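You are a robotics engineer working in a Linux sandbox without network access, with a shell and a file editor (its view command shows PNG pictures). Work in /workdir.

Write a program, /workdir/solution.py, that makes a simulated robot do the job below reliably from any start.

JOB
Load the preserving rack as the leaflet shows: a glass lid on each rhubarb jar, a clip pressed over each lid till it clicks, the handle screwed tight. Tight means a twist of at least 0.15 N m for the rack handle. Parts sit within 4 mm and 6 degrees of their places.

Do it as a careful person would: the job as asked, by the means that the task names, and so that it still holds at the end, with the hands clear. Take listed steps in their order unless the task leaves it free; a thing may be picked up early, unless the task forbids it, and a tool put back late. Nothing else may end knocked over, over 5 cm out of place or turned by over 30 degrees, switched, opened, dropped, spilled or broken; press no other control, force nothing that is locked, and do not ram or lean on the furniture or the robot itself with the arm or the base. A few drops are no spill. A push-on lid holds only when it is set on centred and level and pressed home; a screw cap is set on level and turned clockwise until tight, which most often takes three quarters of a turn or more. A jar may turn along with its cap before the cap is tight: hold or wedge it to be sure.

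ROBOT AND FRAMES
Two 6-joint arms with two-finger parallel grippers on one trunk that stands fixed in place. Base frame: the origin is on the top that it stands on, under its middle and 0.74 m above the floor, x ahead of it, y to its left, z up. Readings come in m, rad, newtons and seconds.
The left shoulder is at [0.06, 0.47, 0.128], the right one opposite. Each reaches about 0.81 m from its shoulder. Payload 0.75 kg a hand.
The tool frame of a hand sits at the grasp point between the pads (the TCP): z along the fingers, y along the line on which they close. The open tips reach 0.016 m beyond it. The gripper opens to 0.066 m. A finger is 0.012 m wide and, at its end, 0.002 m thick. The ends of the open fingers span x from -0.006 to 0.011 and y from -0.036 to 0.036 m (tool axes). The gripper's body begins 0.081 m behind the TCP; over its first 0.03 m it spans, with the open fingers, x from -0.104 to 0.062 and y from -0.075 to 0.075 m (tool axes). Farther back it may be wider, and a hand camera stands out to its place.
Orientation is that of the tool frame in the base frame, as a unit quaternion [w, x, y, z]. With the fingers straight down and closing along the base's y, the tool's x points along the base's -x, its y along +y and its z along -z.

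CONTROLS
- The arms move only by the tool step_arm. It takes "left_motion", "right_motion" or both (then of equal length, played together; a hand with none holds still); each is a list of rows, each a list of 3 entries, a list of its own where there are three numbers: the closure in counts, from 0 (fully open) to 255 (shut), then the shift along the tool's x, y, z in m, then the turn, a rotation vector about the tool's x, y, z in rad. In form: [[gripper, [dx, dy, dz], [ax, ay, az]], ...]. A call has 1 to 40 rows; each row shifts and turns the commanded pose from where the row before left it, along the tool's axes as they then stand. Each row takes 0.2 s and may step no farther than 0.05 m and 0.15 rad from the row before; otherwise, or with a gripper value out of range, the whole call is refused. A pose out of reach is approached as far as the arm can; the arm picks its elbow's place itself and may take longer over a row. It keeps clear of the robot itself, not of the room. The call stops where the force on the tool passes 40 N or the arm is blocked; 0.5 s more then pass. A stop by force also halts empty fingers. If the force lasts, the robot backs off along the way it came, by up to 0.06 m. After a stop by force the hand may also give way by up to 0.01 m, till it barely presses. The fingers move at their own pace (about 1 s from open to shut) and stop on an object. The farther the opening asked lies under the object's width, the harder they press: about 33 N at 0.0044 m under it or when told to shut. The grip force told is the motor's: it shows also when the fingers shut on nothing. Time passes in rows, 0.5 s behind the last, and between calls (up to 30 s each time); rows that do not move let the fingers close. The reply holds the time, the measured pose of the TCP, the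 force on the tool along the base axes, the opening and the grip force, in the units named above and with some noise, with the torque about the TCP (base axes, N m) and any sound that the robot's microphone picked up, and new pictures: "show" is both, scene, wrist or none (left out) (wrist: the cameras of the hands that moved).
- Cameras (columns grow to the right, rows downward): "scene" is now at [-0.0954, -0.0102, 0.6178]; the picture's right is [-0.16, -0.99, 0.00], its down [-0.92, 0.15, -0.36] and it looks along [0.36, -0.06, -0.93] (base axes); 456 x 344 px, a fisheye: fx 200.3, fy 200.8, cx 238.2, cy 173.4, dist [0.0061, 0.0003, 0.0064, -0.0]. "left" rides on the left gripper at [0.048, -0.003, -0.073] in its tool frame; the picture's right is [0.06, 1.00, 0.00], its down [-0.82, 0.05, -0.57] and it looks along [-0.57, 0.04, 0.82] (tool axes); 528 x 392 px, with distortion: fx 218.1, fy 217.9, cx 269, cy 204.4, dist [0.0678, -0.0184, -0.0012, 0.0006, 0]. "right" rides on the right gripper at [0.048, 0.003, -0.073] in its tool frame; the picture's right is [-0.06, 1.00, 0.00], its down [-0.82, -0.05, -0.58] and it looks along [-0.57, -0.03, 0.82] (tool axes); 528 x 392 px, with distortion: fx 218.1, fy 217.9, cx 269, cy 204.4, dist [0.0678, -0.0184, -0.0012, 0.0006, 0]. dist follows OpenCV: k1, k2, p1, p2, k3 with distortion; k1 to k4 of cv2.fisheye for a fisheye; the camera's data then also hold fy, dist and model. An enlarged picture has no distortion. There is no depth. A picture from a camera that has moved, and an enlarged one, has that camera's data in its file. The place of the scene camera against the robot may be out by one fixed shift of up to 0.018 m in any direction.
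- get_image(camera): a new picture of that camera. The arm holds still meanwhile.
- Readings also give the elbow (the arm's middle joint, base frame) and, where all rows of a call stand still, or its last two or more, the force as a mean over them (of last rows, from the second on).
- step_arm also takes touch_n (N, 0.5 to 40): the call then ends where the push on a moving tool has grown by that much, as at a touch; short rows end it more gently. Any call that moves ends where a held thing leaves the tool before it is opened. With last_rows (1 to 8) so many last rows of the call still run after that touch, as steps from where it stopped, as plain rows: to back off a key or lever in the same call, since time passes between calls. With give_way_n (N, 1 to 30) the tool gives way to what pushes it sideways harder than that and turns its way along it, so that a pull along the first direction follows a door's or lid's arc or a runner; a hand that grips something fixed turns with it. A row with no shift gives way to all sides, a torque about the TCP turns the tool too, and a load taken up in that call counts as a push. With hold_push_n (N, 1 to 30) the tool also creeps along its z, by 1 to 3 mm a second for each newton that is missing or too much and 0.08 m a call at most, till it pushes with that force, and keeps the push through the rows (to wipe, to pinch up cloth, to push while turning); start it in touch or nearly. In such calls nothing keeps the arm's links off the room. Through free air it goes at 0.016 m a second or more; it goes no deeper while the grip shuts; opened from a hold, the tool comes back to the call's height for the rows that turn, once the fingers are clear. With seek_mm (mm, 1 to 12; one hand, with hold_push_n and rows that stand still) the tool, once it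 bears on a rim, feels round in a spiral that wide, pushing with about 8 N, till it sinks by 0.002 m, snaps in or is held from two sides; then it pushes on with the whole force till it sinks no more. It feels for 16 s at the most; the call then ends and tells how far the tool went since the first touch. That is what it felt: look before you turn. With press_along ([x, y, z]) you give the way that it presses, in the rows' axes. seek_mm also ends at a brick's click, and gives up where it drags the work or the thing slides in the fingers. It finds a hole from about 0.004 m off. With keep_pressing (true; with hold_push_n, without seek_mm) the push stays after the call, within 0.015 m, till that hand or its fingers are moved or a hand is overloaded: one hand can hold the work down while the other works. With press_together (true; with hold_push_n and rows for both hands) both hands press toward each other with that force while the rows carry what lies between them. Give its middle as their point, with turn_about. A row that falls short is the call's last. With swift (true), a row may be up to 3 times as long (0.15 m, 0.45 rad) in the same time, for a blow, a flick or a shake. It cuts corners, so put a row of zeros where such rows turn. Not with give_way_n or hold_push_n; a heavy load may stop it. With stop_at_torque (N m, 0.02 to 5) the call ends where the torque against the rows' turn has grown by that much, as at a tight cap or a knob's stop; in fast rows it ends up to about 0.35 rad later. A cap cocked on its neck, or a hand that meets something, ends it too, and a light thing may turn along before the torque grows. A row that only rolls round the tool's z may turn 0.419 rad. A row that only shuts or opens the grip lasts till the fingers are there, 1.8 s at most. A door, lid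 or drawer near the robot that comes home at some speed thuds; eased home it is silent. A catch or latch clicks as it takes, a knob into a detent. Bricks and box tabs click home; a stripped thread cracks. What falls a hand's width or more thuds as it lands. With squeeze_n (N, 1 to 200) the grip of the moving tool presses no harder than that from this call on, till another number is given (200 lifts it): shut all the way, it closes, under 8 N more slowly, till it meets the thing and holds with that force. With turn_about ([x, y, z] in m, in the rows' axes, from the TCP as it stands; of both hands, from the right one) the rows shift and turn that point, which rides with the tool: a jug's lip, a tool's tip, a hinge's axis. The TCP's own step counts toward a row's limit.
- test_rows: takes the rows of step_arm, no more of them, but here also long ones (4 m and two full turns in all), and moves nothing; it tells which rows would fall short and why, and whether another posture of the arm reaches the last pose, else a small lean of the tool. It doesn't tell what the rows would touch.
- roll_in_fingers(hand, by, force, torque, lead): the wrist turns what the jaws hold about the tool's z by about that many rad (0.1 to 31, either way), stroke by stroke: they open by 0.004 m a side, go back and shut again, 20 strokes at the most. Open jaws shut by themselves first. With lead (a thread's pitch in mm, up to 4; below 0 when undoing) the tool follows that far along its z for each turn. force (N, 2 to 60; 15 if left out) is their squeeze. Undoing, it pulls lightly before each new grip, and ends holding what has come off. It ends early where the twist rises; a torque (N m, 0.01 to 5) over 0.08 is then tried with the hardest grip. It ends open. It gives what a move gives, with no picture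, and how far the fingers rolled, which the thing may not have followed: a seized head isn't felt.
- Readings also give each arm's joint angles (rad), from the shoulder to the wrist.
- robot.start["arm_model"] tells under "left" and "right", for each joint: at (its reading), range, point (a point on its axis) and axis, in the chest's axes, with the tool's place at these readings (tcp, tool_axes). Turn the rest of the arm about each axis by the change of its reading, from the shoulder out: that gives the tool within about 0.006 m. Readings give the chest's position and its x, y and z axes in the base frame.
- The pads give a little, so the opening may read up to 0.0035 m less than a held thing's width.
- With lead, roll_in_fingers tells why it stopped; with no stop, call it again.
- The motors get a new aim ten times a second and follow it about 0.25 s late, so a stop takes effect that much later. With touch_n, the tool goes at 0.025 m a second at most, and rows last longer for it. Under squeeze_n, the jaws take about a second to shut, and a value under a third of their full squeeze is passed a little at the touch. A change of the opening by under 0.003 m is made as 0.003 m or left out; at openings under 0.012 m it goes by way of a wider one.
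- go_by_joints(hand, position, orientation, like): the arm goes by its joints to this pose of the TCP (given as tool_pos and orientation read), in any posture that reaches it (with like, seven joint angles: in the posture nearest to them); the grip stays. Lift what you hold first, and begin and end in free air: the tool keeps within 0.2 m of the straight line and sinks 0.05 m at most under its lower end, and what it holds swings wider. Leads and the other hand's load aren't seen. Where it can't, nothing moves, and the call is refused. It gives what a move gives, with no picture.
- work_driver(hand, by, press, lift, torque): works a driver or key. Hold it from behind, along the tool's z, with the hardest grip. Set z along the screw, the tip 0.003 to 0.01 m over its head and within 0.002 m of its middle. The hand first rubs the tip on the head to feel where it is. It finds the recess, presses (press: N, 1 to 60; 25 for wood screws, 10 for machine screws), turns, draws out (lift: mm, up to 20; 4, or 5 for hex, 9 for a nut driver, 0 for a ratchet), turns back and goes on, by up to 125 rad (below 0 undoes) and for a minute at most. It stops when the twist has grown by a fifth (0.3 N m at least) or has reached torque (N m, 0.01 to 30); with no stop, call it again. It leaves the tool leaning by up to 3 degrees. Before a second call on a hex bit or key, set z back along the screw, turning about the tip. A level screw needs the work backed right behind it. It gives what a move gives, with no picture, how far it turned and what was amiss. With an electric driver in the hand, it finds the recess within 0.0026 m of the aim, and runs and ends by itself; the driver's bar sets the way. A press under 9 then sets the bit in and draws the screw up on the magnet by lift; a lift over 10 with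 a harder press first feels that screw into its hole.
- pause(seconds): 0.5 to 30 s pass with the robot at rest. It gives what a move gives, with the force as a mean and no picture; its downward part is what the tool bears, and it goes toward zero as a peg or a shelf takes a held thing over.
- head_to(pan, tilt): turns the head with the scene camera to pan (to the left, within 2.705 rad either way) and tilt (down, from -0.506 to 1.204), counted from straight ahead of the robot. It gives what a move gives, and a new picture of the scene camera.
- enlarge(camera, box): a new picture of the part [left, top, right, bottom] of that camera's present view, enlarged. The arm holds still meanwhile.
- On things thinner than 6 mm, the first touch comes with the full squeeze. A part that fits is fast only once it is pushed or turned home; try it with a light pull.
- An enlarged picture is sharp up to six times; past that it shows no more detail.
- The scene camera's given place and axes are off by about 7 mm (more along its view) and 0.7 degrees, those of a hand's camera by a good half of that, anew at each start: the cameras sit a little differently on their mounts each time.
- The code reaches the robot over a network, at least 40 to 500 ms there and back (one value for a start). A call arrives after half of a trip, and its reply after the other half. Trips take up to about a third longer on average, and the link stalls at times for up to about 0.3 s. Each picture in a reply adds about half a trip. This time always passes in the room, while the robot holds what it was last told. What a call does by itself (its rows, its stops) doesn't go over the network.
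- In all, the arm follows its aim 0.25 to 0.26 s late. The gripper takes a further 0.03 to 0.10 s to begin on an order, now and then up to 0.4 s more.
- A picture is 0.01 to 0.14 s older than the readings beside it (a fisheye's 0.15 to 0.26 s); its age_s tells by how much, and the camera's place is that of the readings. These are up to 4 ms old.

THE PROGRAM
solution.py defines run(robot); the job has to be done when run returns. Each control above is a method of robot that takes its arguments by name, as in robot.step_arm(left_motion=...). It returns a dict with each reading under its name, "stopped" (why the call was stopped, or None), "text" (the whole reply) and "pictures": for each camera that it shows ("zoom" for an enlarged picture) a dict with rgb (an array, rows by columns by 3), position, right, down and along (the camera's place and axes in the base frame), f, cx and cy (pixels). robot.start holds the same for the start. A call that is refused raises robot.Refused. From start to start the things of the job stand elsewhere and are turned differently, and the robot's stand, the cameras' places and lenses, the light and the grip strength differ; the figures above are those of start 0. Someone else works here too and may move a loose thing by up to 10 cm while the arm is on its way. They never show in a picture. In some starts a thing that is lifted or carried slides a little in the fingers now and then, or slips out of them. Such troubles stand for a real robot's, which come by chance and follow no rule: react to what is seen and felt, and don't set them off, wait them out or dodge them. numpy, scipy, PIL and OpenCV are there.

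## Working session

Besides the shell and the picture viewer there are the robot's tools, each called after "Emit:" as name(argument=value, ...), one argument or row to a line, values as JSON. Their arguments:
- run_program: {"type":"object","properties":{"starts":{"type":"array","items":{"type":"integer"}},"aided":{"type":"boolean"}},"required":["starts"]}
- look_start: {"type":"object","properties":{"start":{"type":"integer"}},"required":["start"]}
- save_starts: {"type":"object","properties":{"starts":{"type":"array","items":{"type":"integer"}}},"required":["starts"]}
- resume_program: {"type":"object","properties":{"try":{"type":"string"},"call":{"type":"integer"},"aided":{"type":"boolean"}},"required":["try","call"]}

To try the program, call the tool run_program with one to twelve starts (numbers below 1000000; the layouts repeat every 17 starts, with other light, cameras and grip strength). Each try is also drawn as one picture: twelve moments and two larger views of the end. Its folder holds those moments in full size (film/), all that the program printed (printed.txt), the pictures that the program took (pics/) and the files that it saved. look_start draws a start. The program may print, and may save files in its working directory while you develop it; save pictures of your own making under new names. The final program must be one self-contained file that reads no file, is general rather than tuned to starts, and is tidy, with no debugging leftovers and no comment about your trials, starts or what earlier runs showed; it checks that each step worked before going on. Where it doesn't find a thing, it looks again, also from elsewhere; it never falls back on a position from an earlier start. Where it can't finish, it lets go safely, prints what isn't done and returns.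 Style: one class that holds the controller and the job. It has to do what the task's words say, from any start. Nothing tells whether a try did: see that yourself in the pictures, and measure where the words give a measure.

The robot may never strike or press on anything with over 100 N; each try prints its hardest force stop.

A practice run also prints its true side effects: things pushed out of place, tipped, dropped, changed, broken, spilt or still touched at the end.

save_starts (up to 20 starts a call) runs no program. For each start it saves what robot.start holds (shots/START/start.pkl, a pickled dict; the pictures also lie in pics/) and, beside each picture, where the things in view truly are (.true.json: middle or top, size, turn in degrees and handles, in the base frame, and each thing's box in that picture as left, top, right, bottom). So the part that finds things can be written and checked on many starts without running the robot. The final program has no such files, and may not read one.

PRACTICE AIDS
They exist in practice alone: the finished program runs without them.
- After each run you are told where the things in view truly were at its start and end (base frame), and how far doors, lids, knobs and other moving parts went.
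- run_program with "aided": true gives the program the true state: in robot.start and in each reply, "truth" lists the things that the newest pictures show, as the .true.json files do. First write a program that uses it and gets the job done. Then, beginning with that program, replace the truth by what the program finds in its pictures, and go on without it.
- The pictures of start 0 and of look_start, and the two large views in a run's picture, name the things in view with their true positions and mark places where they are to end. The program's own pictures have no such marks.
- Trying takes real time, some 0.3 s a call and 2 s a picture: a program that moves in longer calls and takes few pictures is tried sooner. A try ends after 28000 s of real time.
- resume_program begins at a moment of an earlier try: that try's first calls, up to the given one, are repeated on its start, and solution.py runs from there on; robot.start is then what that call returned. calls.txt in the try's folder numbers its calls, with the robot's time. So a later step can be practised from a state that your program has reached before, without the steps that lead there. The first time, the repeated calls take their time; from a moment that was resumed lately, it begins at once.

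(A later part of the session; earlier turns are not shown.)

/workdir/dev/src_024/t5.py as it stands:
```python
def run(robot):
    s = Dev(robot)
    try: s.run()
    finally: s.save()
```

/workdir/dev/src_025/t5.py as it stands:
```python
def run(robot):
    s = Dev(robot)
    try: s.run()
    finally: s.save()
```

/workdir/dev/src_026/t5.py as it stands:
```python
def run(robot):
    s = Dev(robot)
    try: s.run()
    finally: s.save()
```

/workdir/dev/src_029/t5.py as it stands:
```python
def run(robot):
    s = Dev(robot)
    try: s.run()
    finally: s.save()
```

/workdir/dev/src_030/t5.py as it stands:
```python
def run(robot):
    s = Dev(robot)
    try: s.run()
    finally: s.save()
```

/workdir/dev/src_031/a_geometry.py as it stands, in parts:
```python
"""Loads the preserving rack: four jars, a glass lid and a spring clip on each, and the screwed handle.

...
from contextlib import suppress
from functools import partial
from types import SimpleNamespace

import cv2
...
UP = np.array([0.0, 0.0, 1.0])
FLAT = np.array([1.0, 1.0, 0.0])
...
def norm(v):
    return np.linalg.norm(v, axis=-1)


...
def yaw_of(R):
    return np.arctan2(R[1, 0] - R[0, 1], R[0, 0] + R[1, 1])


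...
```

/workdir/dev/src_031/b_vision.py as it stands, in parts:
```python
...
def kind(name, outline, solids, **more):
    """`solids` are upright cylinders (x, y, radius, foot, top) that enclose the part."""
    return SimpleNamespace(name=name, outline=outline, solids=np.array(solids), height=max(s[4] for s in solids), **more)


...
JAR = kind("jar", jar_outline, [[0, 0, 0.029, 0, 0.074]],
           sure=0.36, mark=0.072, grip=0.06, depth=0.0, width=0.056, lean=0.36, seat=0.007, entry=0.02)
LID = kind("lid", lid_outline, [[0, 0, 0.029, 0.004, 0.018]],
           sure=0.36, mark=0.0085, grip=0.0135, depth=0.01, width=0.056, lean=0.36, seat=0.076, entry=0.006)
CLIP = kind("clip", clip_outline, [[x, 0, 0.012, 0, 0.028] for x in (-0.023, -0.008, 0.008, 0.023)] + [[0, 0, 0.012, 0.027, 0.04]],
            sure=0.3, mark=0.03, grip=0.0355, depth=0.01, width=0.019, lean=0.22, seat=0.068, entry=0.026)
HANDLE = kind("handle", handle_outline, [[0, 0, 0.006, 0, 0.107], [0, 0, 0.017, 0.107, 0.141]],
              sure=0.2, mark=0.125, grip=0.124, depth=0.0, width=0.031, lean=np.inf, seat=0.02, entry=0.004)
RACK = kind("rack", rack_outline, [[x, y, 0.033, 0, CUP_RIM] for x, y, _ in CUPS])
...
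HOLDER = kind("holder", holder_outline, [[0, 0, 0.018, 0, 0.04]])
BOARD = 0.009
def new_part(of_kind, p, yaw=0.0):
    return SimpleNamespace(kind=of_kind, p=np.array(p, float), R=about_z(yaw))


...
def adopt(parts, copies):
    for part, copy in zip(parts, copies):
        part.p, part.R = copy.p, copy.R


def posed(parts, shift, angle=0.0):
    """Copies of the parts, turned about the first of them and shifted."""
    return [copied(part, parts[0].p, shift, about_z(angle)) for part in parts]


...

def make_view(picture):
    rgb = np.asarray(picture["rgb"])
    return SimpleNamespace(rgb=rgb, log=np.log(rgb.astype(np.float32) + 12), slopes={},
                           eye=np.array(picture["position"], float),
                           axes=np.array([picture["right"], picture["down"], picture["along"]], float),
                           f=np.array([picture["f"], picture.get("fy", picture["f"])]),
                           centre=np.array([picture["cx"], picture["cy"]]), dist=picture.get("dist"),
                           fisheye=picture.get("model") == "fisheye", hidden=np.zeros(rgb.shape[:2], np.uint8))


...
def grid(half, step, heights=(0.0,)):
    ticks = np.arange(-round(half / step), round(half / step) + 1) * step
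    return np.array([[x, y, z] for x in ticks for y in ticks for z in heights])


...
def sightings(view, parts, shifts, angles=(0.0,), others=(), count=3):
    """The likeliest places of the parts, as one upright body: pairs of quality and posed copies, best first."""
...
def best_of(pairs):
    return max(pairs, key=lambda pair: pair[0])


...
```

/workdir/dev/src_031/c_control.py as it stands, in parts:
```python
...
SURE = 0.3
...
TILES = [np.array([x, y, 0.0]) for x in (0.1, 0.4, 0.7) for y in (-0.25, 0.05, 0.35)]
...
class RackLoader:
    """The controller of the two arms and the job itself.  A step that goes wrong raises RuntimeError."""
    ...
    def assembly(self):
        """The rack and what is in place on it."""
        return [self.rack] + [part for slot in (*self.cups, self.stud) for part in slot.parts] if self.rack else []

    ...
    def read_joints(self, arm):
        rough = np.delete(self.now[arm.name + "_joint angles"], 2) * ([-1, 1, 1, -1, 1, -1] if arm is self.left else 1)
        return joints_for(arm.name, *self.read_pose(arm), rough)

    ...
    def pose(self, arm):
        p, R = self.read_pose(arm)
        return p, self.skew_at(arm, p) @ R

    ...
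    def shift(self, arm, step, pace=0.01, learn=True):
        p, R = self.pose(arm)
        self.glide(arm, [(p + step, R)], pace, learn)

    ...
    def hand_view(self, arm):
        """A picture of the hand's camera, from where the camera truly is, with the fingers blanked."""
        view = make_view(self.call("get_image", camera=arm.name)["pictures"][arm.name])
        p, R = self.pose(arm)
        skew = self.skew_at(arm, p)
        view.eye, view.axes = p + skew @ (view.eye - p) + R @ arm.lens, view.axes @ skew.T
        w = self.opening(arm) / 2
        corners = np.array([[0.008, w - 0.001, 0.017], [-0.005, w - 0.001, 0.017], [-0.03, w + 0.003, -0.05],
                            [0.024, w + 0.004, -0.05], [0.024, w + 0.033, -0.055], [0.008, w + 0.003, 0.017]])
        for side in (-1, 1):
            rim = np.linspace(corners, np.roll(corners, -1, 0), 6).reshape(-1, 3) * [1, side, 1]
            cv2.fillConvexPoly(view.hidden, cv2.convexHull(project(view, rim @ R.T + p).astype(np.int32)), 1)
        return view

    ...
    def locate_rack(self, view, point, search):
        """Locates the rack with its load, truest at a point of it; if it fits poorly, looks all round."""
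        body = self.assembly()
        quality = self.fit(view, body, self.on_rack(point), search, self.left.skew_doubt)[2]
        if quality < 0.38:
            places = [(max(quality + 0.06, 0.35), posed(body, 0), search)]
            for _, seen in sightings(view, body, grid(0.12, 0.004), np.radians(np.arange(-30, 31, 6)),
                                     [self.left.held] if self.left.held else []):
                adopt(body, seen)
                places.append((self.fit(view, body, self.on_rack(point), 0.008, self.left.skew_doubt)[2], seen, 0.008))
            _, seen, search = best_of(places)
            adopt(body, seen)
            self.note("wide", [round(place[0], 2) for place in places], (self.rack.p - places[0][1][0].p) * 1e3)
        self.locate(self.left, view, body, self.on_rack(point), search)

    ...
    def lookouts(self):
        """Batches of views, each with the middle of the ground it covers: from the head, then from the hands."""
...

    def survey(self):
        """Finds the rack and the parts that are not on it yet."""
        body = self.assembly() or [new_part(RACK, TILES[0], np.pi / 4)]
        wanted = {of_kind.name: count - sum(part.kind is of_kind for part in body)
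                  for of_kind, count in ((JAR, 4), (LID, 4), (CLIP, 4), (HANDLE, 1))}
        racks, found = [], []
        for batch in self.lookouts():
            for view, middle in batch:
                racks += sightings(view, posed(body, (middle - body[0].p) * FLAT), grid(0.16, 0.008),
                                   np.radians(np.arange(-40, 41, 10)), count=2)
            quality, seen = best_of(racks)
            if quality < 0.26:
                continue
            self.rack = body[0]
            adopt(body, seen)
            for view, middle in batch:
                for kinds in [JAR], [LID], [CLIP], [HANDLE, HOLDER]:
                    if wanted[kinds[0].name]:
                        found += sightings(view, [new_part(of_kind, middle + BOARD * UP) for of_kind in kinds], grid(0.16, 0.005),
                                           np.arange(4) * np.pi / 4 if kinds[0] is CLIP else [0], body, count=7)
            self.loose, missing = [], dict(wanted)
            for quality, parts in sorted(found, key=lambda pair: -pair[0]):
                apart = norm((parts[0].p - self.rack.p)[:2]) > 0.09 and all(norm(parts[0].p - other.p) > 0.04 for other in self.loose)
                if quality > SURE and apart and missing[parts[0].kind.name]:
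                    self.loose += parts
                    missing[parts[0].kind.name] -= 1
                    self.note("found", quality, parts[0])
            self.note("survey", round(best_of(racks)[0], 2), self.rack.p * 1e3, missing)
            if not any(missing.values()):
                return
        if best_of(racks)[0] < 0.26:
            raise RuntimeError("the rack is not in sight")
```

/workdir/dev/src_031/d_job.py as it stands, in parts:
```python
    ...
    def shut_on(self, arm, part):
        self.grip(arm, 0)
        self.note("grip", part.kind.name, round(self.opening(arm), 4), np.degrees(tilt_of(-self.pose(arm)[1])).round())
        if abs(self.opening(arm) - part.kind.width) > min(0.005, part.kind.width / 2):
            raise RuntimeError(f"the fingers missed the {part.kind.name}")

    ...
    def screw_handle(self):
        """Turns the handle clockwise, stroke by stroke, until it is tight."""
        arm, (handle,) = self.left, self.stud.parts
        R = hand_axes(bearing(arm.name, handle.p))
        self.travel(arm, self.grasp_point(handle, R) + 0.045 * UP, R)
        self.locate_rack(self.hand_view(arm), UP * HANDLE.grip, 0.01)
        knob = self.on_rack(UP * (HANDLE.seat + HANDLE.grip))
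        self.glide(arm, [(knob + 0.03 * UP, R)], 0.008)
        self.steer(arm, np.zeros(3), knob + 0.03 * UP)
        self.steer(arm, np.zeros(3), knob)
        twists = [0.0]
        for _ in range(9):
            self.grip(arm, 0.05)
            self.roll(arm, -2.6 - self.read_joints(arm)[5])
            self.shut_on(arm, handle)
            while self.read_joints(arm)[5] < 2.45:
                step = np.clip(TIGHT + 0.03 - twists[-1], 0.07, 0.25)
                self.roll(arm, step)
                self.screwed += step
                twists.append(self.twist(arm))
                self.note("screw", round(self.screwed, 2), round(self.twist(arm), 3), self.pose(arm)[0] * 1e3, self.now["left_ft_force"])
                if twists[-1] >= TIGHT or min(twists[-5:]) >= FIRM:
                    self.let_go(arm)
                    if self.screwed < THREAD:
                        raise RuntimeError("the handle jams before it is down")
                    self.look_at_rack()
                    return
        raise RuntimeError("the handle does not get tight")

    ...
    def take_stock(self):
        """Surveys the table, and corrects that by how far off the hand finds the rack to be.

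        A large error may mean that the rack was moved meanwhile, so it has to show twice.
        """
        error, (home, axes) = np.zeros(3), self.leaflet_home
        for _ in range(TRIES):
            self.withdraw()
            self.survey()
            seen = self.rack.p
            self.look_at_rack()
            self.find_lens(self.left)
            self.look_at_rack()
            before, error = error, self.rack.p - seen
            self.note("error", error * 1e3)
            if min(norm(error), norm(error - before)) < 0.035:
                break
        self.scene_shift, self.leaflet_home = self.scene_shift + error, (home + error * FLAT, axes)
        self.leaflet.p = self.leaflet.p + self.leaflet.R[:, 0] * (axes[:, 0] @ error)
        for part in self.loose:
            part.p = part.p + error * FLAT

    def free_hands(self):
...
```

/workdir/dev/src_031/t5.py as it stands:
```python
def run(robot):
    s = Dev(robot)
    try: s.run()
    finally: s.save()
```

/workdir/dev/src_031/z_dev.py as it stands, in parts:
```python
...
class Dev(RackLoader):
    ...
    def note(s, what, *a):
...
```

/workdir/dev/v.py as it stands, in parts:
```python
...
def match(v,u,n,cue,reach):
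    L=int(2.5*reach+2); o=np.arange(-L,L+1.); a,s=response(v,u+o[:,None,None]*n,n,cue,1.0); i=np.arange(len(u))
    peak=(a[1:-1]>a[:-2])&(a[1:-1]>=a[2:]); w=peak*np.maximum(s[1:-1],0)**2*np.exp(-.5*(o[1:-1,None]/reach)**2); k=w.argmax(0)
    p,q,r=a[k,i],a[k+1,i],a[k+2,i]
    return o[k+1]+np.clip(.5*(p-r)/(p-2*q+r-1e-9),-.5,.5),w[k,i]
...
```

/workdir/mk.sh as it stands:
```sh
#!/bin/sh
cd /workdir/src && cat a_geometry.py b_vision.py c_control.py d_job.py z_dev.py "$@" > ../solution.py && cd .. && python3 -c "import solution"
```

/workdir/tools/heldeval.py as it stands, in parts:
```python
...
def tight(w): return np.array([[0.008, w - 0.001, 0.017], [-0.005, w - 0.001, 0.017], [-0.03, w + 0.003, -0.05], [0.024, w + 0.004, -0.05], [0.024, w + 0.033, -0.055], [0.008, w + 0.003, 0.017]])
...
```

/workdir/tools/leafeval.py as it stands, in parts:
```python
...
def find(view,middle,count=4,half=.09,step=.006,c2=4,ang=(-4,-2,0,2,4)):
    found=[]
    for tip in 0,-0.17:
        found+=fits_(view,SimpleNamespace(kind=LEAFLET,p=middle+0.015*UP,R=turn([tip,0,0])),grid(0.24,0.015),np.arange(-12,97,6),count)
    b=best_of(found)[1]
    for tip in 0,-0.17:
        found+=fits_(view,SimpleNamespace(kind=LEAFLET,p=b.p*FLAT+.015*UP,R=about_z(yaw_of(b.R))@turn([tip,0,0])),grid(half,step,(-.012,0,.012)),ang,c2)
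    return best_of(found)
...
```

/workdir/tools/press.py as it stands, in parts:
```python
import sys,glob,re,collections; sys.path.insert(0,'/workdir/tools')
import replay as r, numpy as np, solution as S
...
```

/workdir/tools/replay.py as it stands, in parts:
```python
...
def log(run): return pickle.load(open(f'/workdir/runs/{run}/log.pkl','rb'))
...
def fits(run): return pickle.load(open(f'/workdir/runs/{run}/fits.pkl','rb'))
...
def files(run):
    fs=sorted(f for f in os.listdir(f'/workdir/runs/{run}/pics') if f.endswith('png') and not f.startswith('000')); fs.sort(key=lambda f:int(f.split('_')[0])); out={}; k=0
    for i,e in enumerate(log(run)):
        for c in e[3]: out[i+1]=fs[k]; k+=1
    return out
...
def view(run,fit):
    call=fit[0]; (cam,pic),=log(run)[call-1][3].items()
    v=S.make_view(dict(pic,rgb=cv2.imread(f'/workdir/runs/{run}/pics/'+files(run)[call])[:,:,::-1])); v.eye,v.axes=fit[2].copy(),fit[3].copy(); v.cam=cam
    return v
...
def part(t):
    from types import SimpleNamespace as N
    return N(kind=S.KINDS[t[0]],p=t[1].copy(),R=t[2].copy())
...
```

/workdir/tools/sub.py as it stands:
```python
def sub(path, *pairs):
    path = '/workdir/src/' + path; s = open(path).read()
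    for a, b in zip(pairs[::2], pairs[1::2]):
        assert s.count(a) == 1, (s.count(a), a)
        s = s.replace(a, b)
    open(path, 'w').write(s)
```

```bash
cd /workdir; for r in 031_start88 031_start102 031_start90 030_start77 030_start98 030_start134; do echo $r; grep -E " survey | error |TROUBLE" runs/$r/notes.txt | cut -c1-70 | tr '\n' ';'; echo; python3 - $r <<'E'
import re,sys,numpy as np
last=''; out=[]
for l in open(f'/workdir/runs/{sys.argv[1]}/notes.txt'):
    m=re.match(r'(\d+) locate (jar|lid|clip|handle) shift \[([^\]]*)\]',l)
    if m and np.linalg.norm(np.array(m[3].split(),float)[:2])>7: out.append(f'{m[1]} {m[2]} {np.array(m[3].split(),float).round().astype(int)}')
print('; '.join(out))
E
done
```

```text
031_start88
46 survey 0.31 [359.2 110.7   0.8] {'jar': 4, 'lid': 3, 'clip': 4, 'ha;49 survey 0.31 [359.2 110.7   0.8] {'jar': 0, 'lid': 3, 'clip': 4, 'ha;54 error [14.4  5.1 -1.3];196 TROUBLE the jar is not where it was ['load', 'take', 'pick', 'reac;209 survey 0.44 [394.7 114.8 -10.1] {'jar': 0, 'lid': 0, 'clip': 0, 'h;214 error [-18.6   0.6   9.5];
56 jar [-18  -4   0]; 89 jar [-11 -11   1]; 119 jar [-13   6   3]; 140 jar [ 8  5 -2]; 173 jar [-9 -6  1]; 196 jar [-20 -25   7]; 245 lid [8 2 0]; 268 lid [10  2  1]; 292 lid [10  2  1]; 317 lid [11  3  0]; 348 clip [8 4 5]; 385 clip [11  5  5]; 443 clip [13  6  8]; 500 clip [18  7  6]; 521 clip [-15  -1  -2]
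031_start102
41 survey 0.4 [322.7 110.3  -6.2] {'jar': 0, 'lid': 0, 'clip': 0, 'han;46 error [33.8  9.3  5.5];59 survey 0.4 [323.  110.3  -6.6] {'jar': 0, 'lid': 0, 'clip': 0, 'han;64 error [33.6  9.7  6.1];155 TROUBLE the jar is not where it was ['load', 'take', 'pick', 'reac;168 survey 0.43 [360.8 121.7  -6.8] {'jar': 0, 'lid': 0, 'clip': 0, 'h;173 error [-3.1 -2.6  5.8];
97 jar [-7 -4  5]; 129 jar [  0 -10   1]; 155 jar [-15 -17  12]; 235 jar [-6  5  4]; 267 lid [8 4 0]; 305 lid [12  5  0]; 329 lid [9 0 0]; 379 lid [15  2 -1]; 431 clip [17 13  2]; 467 clip [17 10 -1]; 526 clip [17  7 -2]; 582 clip [17  2 -2]; 607 clip [1 9 2]
031_start90
37 survey 0.4 [303.5 109.6  -6.3] {'jar': 0, 'lid': 0, 'clip': 0, 'han;42 error [39.   6.5  2.6];55 survey 0.4 [305.9 110.2 -10. ] {'jar': 0, 'lid': 0, 'clip': 0, 'han;60 error [36.3  6.1  6.7];248 TROUBLE the lid slipped out of the fingers ['load', 'put', 'hover';266 survey 0.46 [351.2 118.2 -13.8] {'jar': 0, 'lid': 0, 'clip': 0, 'h;271 error [-6.1 -4.4  9.2];277 TROUBLE the lid is not where it was ['load', 'take', 'pick', 'reac;290 survey 0.47 [347.2 114.4  -7.1] {'jar': 0, 'lid': 0, 'clip': 0, 'h;295 error [-2.4 -0.5  2.7];
121 jar [ 4 -9 -3]; 146 jar [ 9 -1  0]; 181 jar [ -3 -10   2]; 204 jar [9 0 0]; 235 lid [10 -1 -1]; 275 lid [10  0 -1]; 334 lid [ 10   3 -11]; 542 clip [  2  -7 -10]; 567 clip [ 3 12  7]; 605 clip [ -1 -15 -10]; 629 clip [ 0 22  2]
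030_start77
40 survey 0.46 [326.8 134.3  -7.4] {'jar': 0, 'lid': 0, 'clip': 0, 'ha;45 error [ 4.1 -2.5  7.2];75 TROUBLE the jar is not where it was ['load', 'take', 'pick', 'reach;88 survey 0.44 [335.3 133.   -6.9] {'jar': 0, 'lid': 0, 'clip': 0, 'ha;93 error [-4.5 -2.1  6.4];99 TROUBLE the left hand is held up ['load', 'take', 'bring_near', 'pi;112 survey 0.45 [332.8 131.4  -3.4] {'jar': 0, 'lid': 0, 'clip': 0, 'h;117 error [-1.9 -0.   2.8];
75 jar [-19 -22  13]; 120 jar [-10   9   1]; 145 jar [10 -2  4]; 197 jar [11 -2  4]; 246 jar [10 -2  3]; 567 clip [ 1 -8  2]
030_start98
42 survey 0.35 [344.8 118.6  -4.5] {'jar': 0, 'lid': 0, 'clip': 0, 'ha;47 error [  0.5 -12.5   1.6];237 TROUBLE the lid is not where it was ['load', 'take', 'pick', 'reac;250 survey 0.53 [351.1 106.9 -10.8] {'jar': 0, 'lid': 0, 'clip': 0, 'h;255 error [-4.1 -2.7  8.3];
105 jar [ 2 -8  1]; 157 jar [  2 -10   2]; 207 lid [ 9  3 -1]; 235 lid [11  6 -1]; 257 lid [11  6 -2]; 282 lid [12  4  0]; 310 lid [14  7  0]; 340 clip [11 10  4]; 377 clip [14 11  3]; 464 clip [15 10  2]; 528 clip [17  9  0]; 587 handle [ 4 -6 -2]
030_start134
41 survey 0.42 [395.1 166.4  -5.6] {'jar': 0, 'lid': 0, 'clip': 0, 'ha;46 error [  6.4 -18.2   4.4];
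112 jar [ 5 -6  0]; 226 lid [10  4 -1]; 249 lid [10  4  0]; 276 lid [11  1 -1]; 303 lid [10  1  1]; 351 clip [10  7  2]; 409 clip [10  6  2]; 464 clip [13  7  0]; 520 clip [11  5 -1]
```

```bash
cd /workdir; awk '$1<=56' runs/031_start88/notes.txt | grep -v glide | cut -c1-120 | head -30; python3 - <<'E'
import sys; sys.path.insert(0,'tools')
import replay as r, cv2, numpy as np
run='031_start88'; F=r.files(run); L=r.log(run)
ks=[k for k in F if 26<k<47]; print([(k,F[k]) for k in ks])
ims=[cv2.resize(cv2.imread(f'runs/{run}/pics/'+F[k]),(400,300)) for k in ks][:12]
while len(ims)%4: ims.append(ims[0]*0)
cv2.imwrite('view/a.png',np.vstack([np.hstack(ims[i:i+4]) for i in range(0,len(ims),4)]))
E
```

```text
2 lens 0.54 [-3.2  0.9  3.5]
4 lens 0.55 [ 2.6  3.4 -4.6]
8 leaflet q 0.45 [262.2 340.6  27.7] [37.1  0.6] true [0.257, 0.342] foot 0.0 yaw 37.0 tilt 0
12 grip leaflet 0.0024 30.0
21 lowered 4.0
46   found lid 0.38 [557.9 151.4   6.1]
46 survey 0.31 [359.2 110.7   0.8] {'jar': 4, 'lid': 3, 'clip': 4, 'handle': 1}
49   found jar 0.49 [ 195.3 -208.9   11.3]
49   found jar 0.41 [ 295.  -160.8    9.5]
49   found lid 0.38 [557.9 151.4   6.1]
49   found jar 0.34 [254.  -52.6  11.3]
49   found handle 0.32 [  42.7 -100.3   12.2]
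49   found jar 0.30 [159.5 -91.4  10.8]
49 survey 0.31 [359.2 110.7   0.8] {'jar': 0, 'lid': 3, 'clip': 4, 'handle': 0}
51 locate rack shift [ 9.3  3.4 -3.3] turn [-1.7  2.9  0.9] q 0.40 skew [0. 0. 0.]
51 locate rack shift [ 9.3  3.4 -3.3] turn [-1.7  2.9  0.9] q 0.40 skew [0. 0. 0.]
52 lens 0.52 [-2.8  0.8  3.6]
54 locate rack shift [-0.1 -1.   1.1] turn [-0.1  0.5  0.2] q 0.39 skew [ 3.3 -0.6 -0. ]
54 locate rack shift [-0.1 -1.   1.1] turn [-0.1  0.5  0.2] q 0.39 skew [ 3.3 -0.6 -0. ]
54 error [14.4  5.1 -1.3]
56 locate jar shift [-18.4  -3.5   0.2] turn [ 0.  -0.1 -0.6] q 0.47 skew [ 3.5 -0.7  0. ]
[(30, '039_scene.png'), (31, '040_scene.png'), (32, '041_zoom.png'), (33, '042_zoom.png'), (34, '043_zoom.png'), (35, '044_zoom.png'), (36, '045_zoom.png'), (37, '046_zoom.png'), (38, '047_zoom.png'), (39, '048_zoom.png'), (40, '049_zoom.png'), (42, '052_left.png'), (45, '056_left.png')]
```

View /workdir/view/a.png

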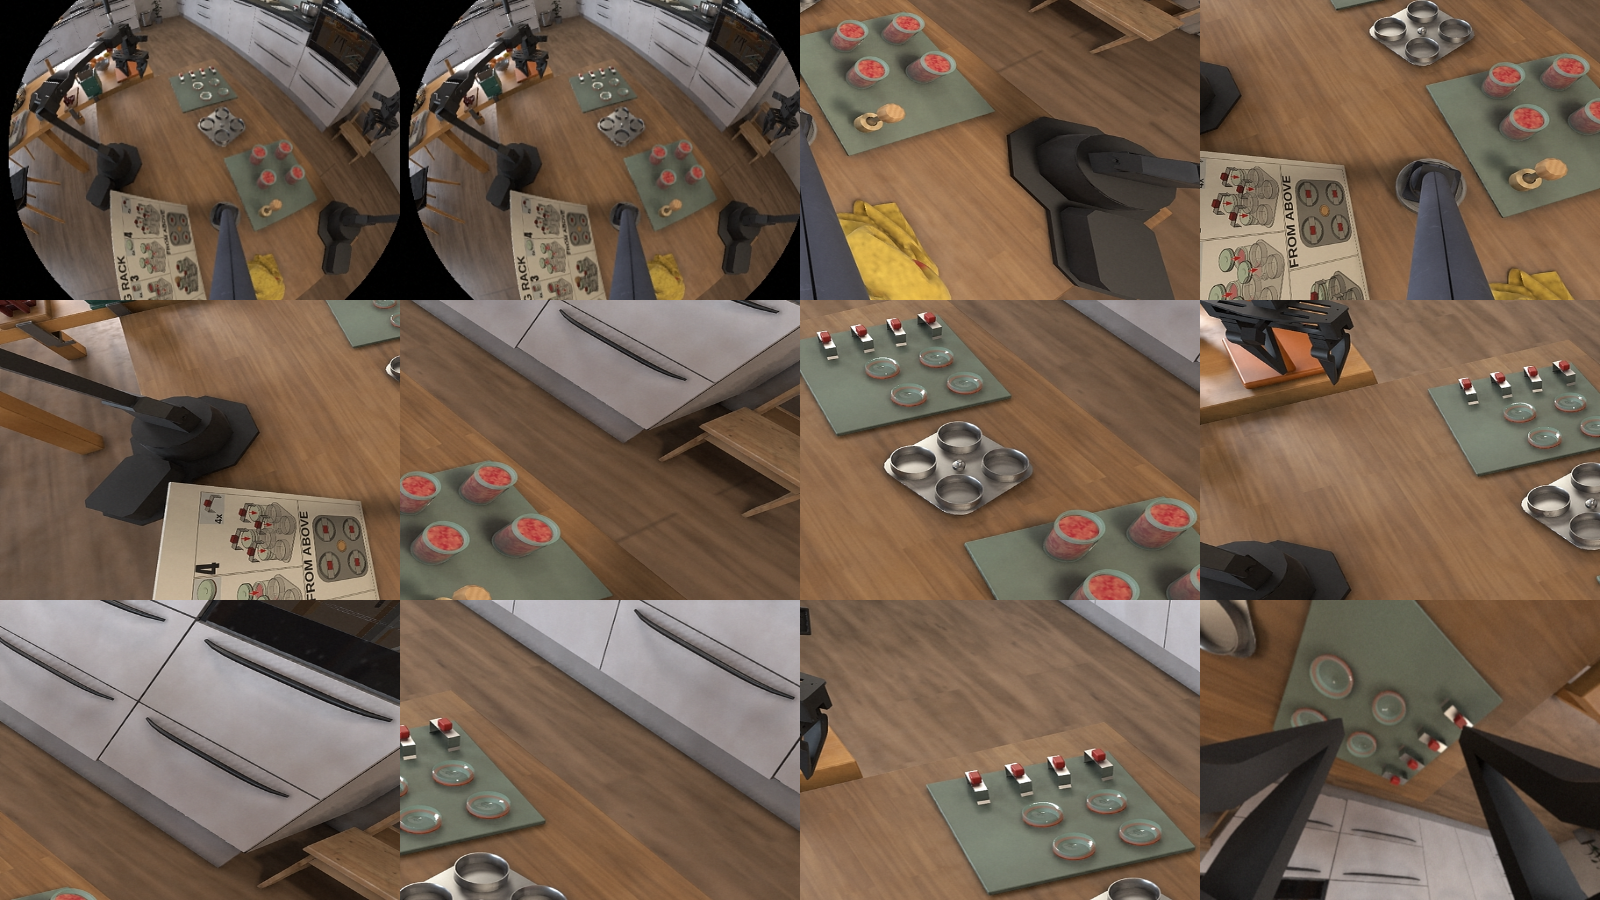

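```bash
cd /workdir; cat > /tmp/surv.py <<'E'
import sys,glob,re,time; sys.path.insert(0,'/workdir/tools')
from replay import *
old=S.track
def run_all(run):
    L=log(run); t=open(f'/workdir/runs/{run}/notes.txt').read()
    z=float(re.search(r'leaflet q \S+ \[([^\]]*)\]',t)[1].split()[2])/1e3
    ks=[i for i,e in enumerate(L) if e[0]=='enlarge'][:9]; out=[]
    views=[]
    for i,m in zip(ks,S.TILES):
        if m[0]!=0.4 or m[1]!=0.05: continue
        (cam,pic),=L[i][3].items(); v=S.make_view(dict(pic,rgb=cv2.imread(f'/workdir/runs/{run}/pics/'+files(run)[i+1])[:,:,::-1])); v.eye=v.eye-z*S.UP; views.append((v,m))
    true=[x for x in L[ks[4]][2]['truth'] if x['name']=='preserving rack'][0]
    for name,re_,step in (('now',S.REACHES,10),('far',S.FAR_REACHES,10),('fine',S.REACHES,5),('both',S.FAR_REACHES,5)):
        S.track=lambda *a,**k: old(*a,**k,reaches=re_)
        v,m=views[0]; q,(r,)=S.sightings(v,[S.new_part(S.RACK,m,np.pi/4)],S.grid(0.16,0.008),np.radians(np.arange(-40,41,step)),count=2)[0]
        out.append(q)
    log.cache_clear(); return out,(r.p-true['centre'])*1e3,np.degrees(S.yaw_of(r.R))-true['yaw']
R=[]
for f in sorted(glob.glob('/workdir/runs/0[23][901]_*/fits.pkl')):
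    run=f.split('/')[3]
    try: o,e,y=run_all(run)
    except Exception as x: print(run,repr(x)[:50]); continue
    R.append(o)
    if min(o)<0.36: print(run,np.round(o,2).tolist(),e,round(y,1))
print(np.mean(R,0).round(3).tolist(),np.min(R,0).round(3).tolist())
E
python3 /tmp/surv.py
```

```text
029_start110 [0.36, 0.36, 0.36, 0.36] [ -1.1 -18.7 -20. ] 0.5
029_start117 [0.36, 0.35, 0.36, 0.35] [ -0.9  -0.3 -18.9] -0.3
029_start121 [0.29, 0.28, 0.29, 0.28] [-11.9  -8.3 -22.9] -0.4
030_start112 [0.35, 0.35, 0.36, 0.36] [-15.  -21.6 -20.6] -0.6
030_start89 [0.38, 0.34, 0.38, 0.34] [ -4.1  -9.5 -17.9] -0.5
030_start98 [0.35, 0.37, 0.35, 0.37] [ -0.   14.7 -19.3] -0.8
031_start88 [0.15, 0.4, 0.4, 0.4] [  2.6  -2.2 -17.2] -0.2
031_start94 [0.36, 0.36, 0.36, 0.36] [-22.3   9.1 -20.1] 0.2
[0.386, 0.393, 0.395, 0.393] [0.151, 0.279, 0.287, 0.283]
```

```bash
cd /workdir/src; python3 - <<'E'
import sys; sys.path.insert(0,'../tools')
from sub import sub
s=open('c_control.py').read()
i=s.index('    def survey(self):')
s=s[:i]+'''    def survey(self):
        """Finds the rack and the parts that are not on it yet; returns those that the head saw, each with its line of sight."""
        body = self.assembly() or [new_part(RACK, TILES[0], np.pi / 4)]
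        wanted = {of_kind.name: count - sum(part.kind is of_kind for part in body)
                  for of_kind, count in ((JAR, 4), (LID, 4), (CLIP, 4), (HANDLE, 1))}
        racks, found, unsearched, by_head = [], [], [], None
        for batch in self.lookouts():
            for view, middle in batch:
                racks += sightings(view, posed(body, (middle - body[0].p) * FLAT), grid(0.16, 0.008),
                                   np.radians(np.arange(-40, 41, 5)), count=2)
            unsearched += batch
            quality, seen = best_of(racks)
            if quality < 0.26:
                continue
            self.rack = body[0]
            adopt(body, seen)
            for (view, middle), kinds in product(unsearched, ([JAR], [LID], [CLIP], [HANDLE, HOLDER])):
                if wanted[kinds[0].name]:
                    guess = [new_part(of_kind, middle + BOARD * UP) for of_kind in kinds]
                    angles = np.arange(4) * np.pi / 4 if kinds[0] is CLIP else [0]
                    found += [(*pair, view) for pair in sightings(view, guess, grid(0.16, 0.005), angles, body, count=7)]
            self.loose, missing, unsearched, by_head = [], dict(wanted), [], []
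            for quality, parts, view in sorted(found, key=lambda find: -find[0]):
                apart = norm((parts[0].p - self.rack.p)[:2]) > 0.09 and all(norm(parts[0].p - other.p) > 0.04 for other in self.loose)
                if quality > SURE and apart and missing[parts[0].kind.name]:
                    self.loose += parts
                    missing[parts[0].kind.name] -= 1
                    by_head += [(part, part.p - view.eye) for part in parts if not view.by_hand]
                    self.note("found", quality, parts[0])
            self.note("survey", round(best_of(racks)[0], 2), self.rack.p * 1e3, missing)
            if not any(missing.values()):
                break
        if by_head is None:
            raise RuntimeError("the rack is not in sight")
        return by_head
'''
open('c_control.py','w').write(s)
sub('a_geometry.py','from functools import partial\n','from functools import partial\nfrom itertools import product\n')
sub('b_vision.py','def make_view(picture):','def make_view(picture, by_hand=False):','''slopes={},
''','''slopes={}, by_hand=by_hand,
''')
sub('c_control.py','''["pictures"][arm.name])
''','''["pictures"][arm.name], by_hand=True)
''',
'''if it fits poorly, looks all round."""
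''','''if it fits poorly, looks farther.

        It does not look as far as the next cup, which is too like this one.
        """
''',
'grid(0.12, 0.004), np.radians(np.arange(-30, 31, 6))','grid(0.052, 0.004), np.radians(np.arange(-30, 31, 6))')
sub('d_job.py','''            self.survey()
            seen = self.rack.p
''','''            by_head = self.survey()
            seen = self.rack.p
''',
'''        for part in self.loose:
            part.p = part.p + error * FLAT
''','''        for part, sight in by_head:
            part.p = part.p + error - sight * error[2] / sight[2]
''',
'''        """Turns the handle clockwise, stroke by stroke, until it is tight."""
''','''        """Turns the handle clockwise, stroke by stroke, until it is tight; it bears down so that the thread takes."""
''',
'''            self.shut_on(arm, handle)
            while self.read_joints(arm)[5] < 2.45:
''','''            self.shut_on(arm, handle)
            ceiling = self.pose(arm)[0][2] + 0.0005
            while self.read_joints(arm)[5] < 2.45:
                if len(twists) == 1 or self.pose(arm)[0][2] > ceiling:
                    self.shift(arm, -0.002 * UP, learn=False)
''')
E
cd ..; ./mk.sh t5.py; sed -n '/def screw_handle/,/does not get tight/p' src/d_job.py; sed -n 50,80p tools/fake.py
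```

```text
    def screw_handle(self):
        """Turns the handle clockwise, stroke by stroke, until it is tight; it bears down so that the thread takes."""
        arm, (handle,) = self.left, self.stud.parts
        R = hand_axes(bearing(arm.name, handle.p))
        self.travel(arm, self.grasp_point(handle, R) + 0.045 * UP, R)
        self.locate_rack(self.hand_view(arm), UP * HANDLE.grip, 0.01)
        knob = self.on_rack(UP * (HANDLE.seat + HANDLE.grip))
        self.glide(arm, [(knob + 0.03 * UP, R)], 0.008)
        self.steer(arm, np.zeros(3), knob + 0.03 * UP)
        self.steer(arm, np.zeros(3), knob)
        twists = [0.0]
        for _ in range(9):
            self.grip(arm, 0.05)
            self.roll(arm, -2.6 - self.read_joints(arm)[5])
            self.shut_on(arm, handle)
            ceiling = self.pose(arm)[0][2] + 0.0005
            while self.read_joints(arm)[5] < 2.45:
                if len(twists) == 1 or self.pose(arm)[0][2] > ceiling:
                    self.shift(arm, -0.002 * UP, learn=False)
                step = np.clip(TIGHT + 0.03 - twists[-1], 0.07, 0.25)
                self.roll(arm, step)
                self.screwed += step
                twists.append(self.twist(arm))
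                self.note("screw", round(self.screwed, 2), round(self.twist(arm), 3), self.pose(arm)[0] * 1e3, self.now["left_ft_force"])
                if twists[-1] >= TIGHT or min(twists[-5:]) >= FIRM:
                    self.let_go(arm)
                    if self.screwed < THREAD:
                        raise RuntimeError("the handle jams before it is down")
                    self.look_at_rack()
                    return
        raise RuntimeError("the handle does not get tight")
    wrapm('locate_held',lambda s,arm,v:(arm.held,arm.held.grasp),lambda s,x,r:setattr(x[0],'grasp',x[1]) or True)
    N={'rhubarb jar':S.JAR,'glass lid':S.LID,'spring clip':S.CLIP,'rack handle':S.HANDLE,'preserving rack':S.RACK}
    def survey(s):
        P=[S.new_part(N[t['name']],[*t['centre'][:2],t['foot_top_z'][0]],np.radians(t['yaw'])) for t in F.start['truth'] if t['name'] in N]
        s.rack=[p for p in P if p.kind is S.RACK][0]; s.loose=S.without(P,[s.rack]); s.loose+=[S.new_part(S.HOLDER,p.p) for p in P if p.kind is S.HANDLE]
    if len(sys.argv)>2: wrapm('survey',None,lambda s,x,r:survey(s))
    else: C.survey=survey
    fl=C.find_leaflet; C.find_leaflet=lambda s: s.leaflet or fl(s)
    S.run(F); print('time',F.t,len(F.bad),'rows out of reach',F.bad[::max(1,len(F.bad)//8)])
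```

```bash
cd /workdir; sed -i 's/for p in P if p.kind is S.HANDLE\]$/for p in P if p.kind is S.HANDLE]; return [(p,p.p-[0,0,.6]) for p in s.loose]/' tools/fake.py; cat > /tmp/t88.py <<'E'
import sys,time; sys.path.insert(0,'/workdir/tools')
from replay import *
run='031_start88'; L=log(run); ks=[i for i,e in enumerate(L) if e[0]=='enlarge'][:9]; views=[]
for i,m in zip(ks,S.TILES):
    (cam,pic),=L[i][3].items(); v=S.make_view(dict(pic,rgb=cv2.imread(f'/workdir/runs/{run}/pics/'+files(run)[i+1])[:,:,::-1])); v.eye=v.eye-0.0277*S.UP; views.append((v,m))
class R0: start=L[ks[0]-3][2]
s=S.RackLoader(R0); s.note=lambda w,*a: print(w,*a) if w=='survey' else None; s.lookouts=lambda: iter([views])
t=time.time(); b=s.survey(); print(len(b),b[0][1],time.time()-t)
E
python3 /tmp/t88.py; timeout 500 python3 tools/fake.py 3 2>&1 | tail -3 | cut -c1-200
```

```text
survey 0.4 [376.6 108.8  -3.2] {'jar': 0, 'lid': 0, 'clip': 0, 'handle': 0}
14 [ 0.8  0.2 -0.6] 39.72855877876282
At 981 s: the handle does not go home.
Not done: setting the handle on, screwing the handle tight.
time 1063.4000000000717 29 rows out of reach [(67, 'left', array([ 0.2, -0.1,  0.1]), array([-1.2,  0.8,  0.6,  0. ,  1.7,  0. ])), (67, 'left', array([ 0.2, -0.1,  0.1]), array([-1.2,  0.8,  0.6,  0.
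```

```bash
cd /workdir; ./mk.sh t5.py; cp -r src dev/src_032
```

```text
(no output)
```

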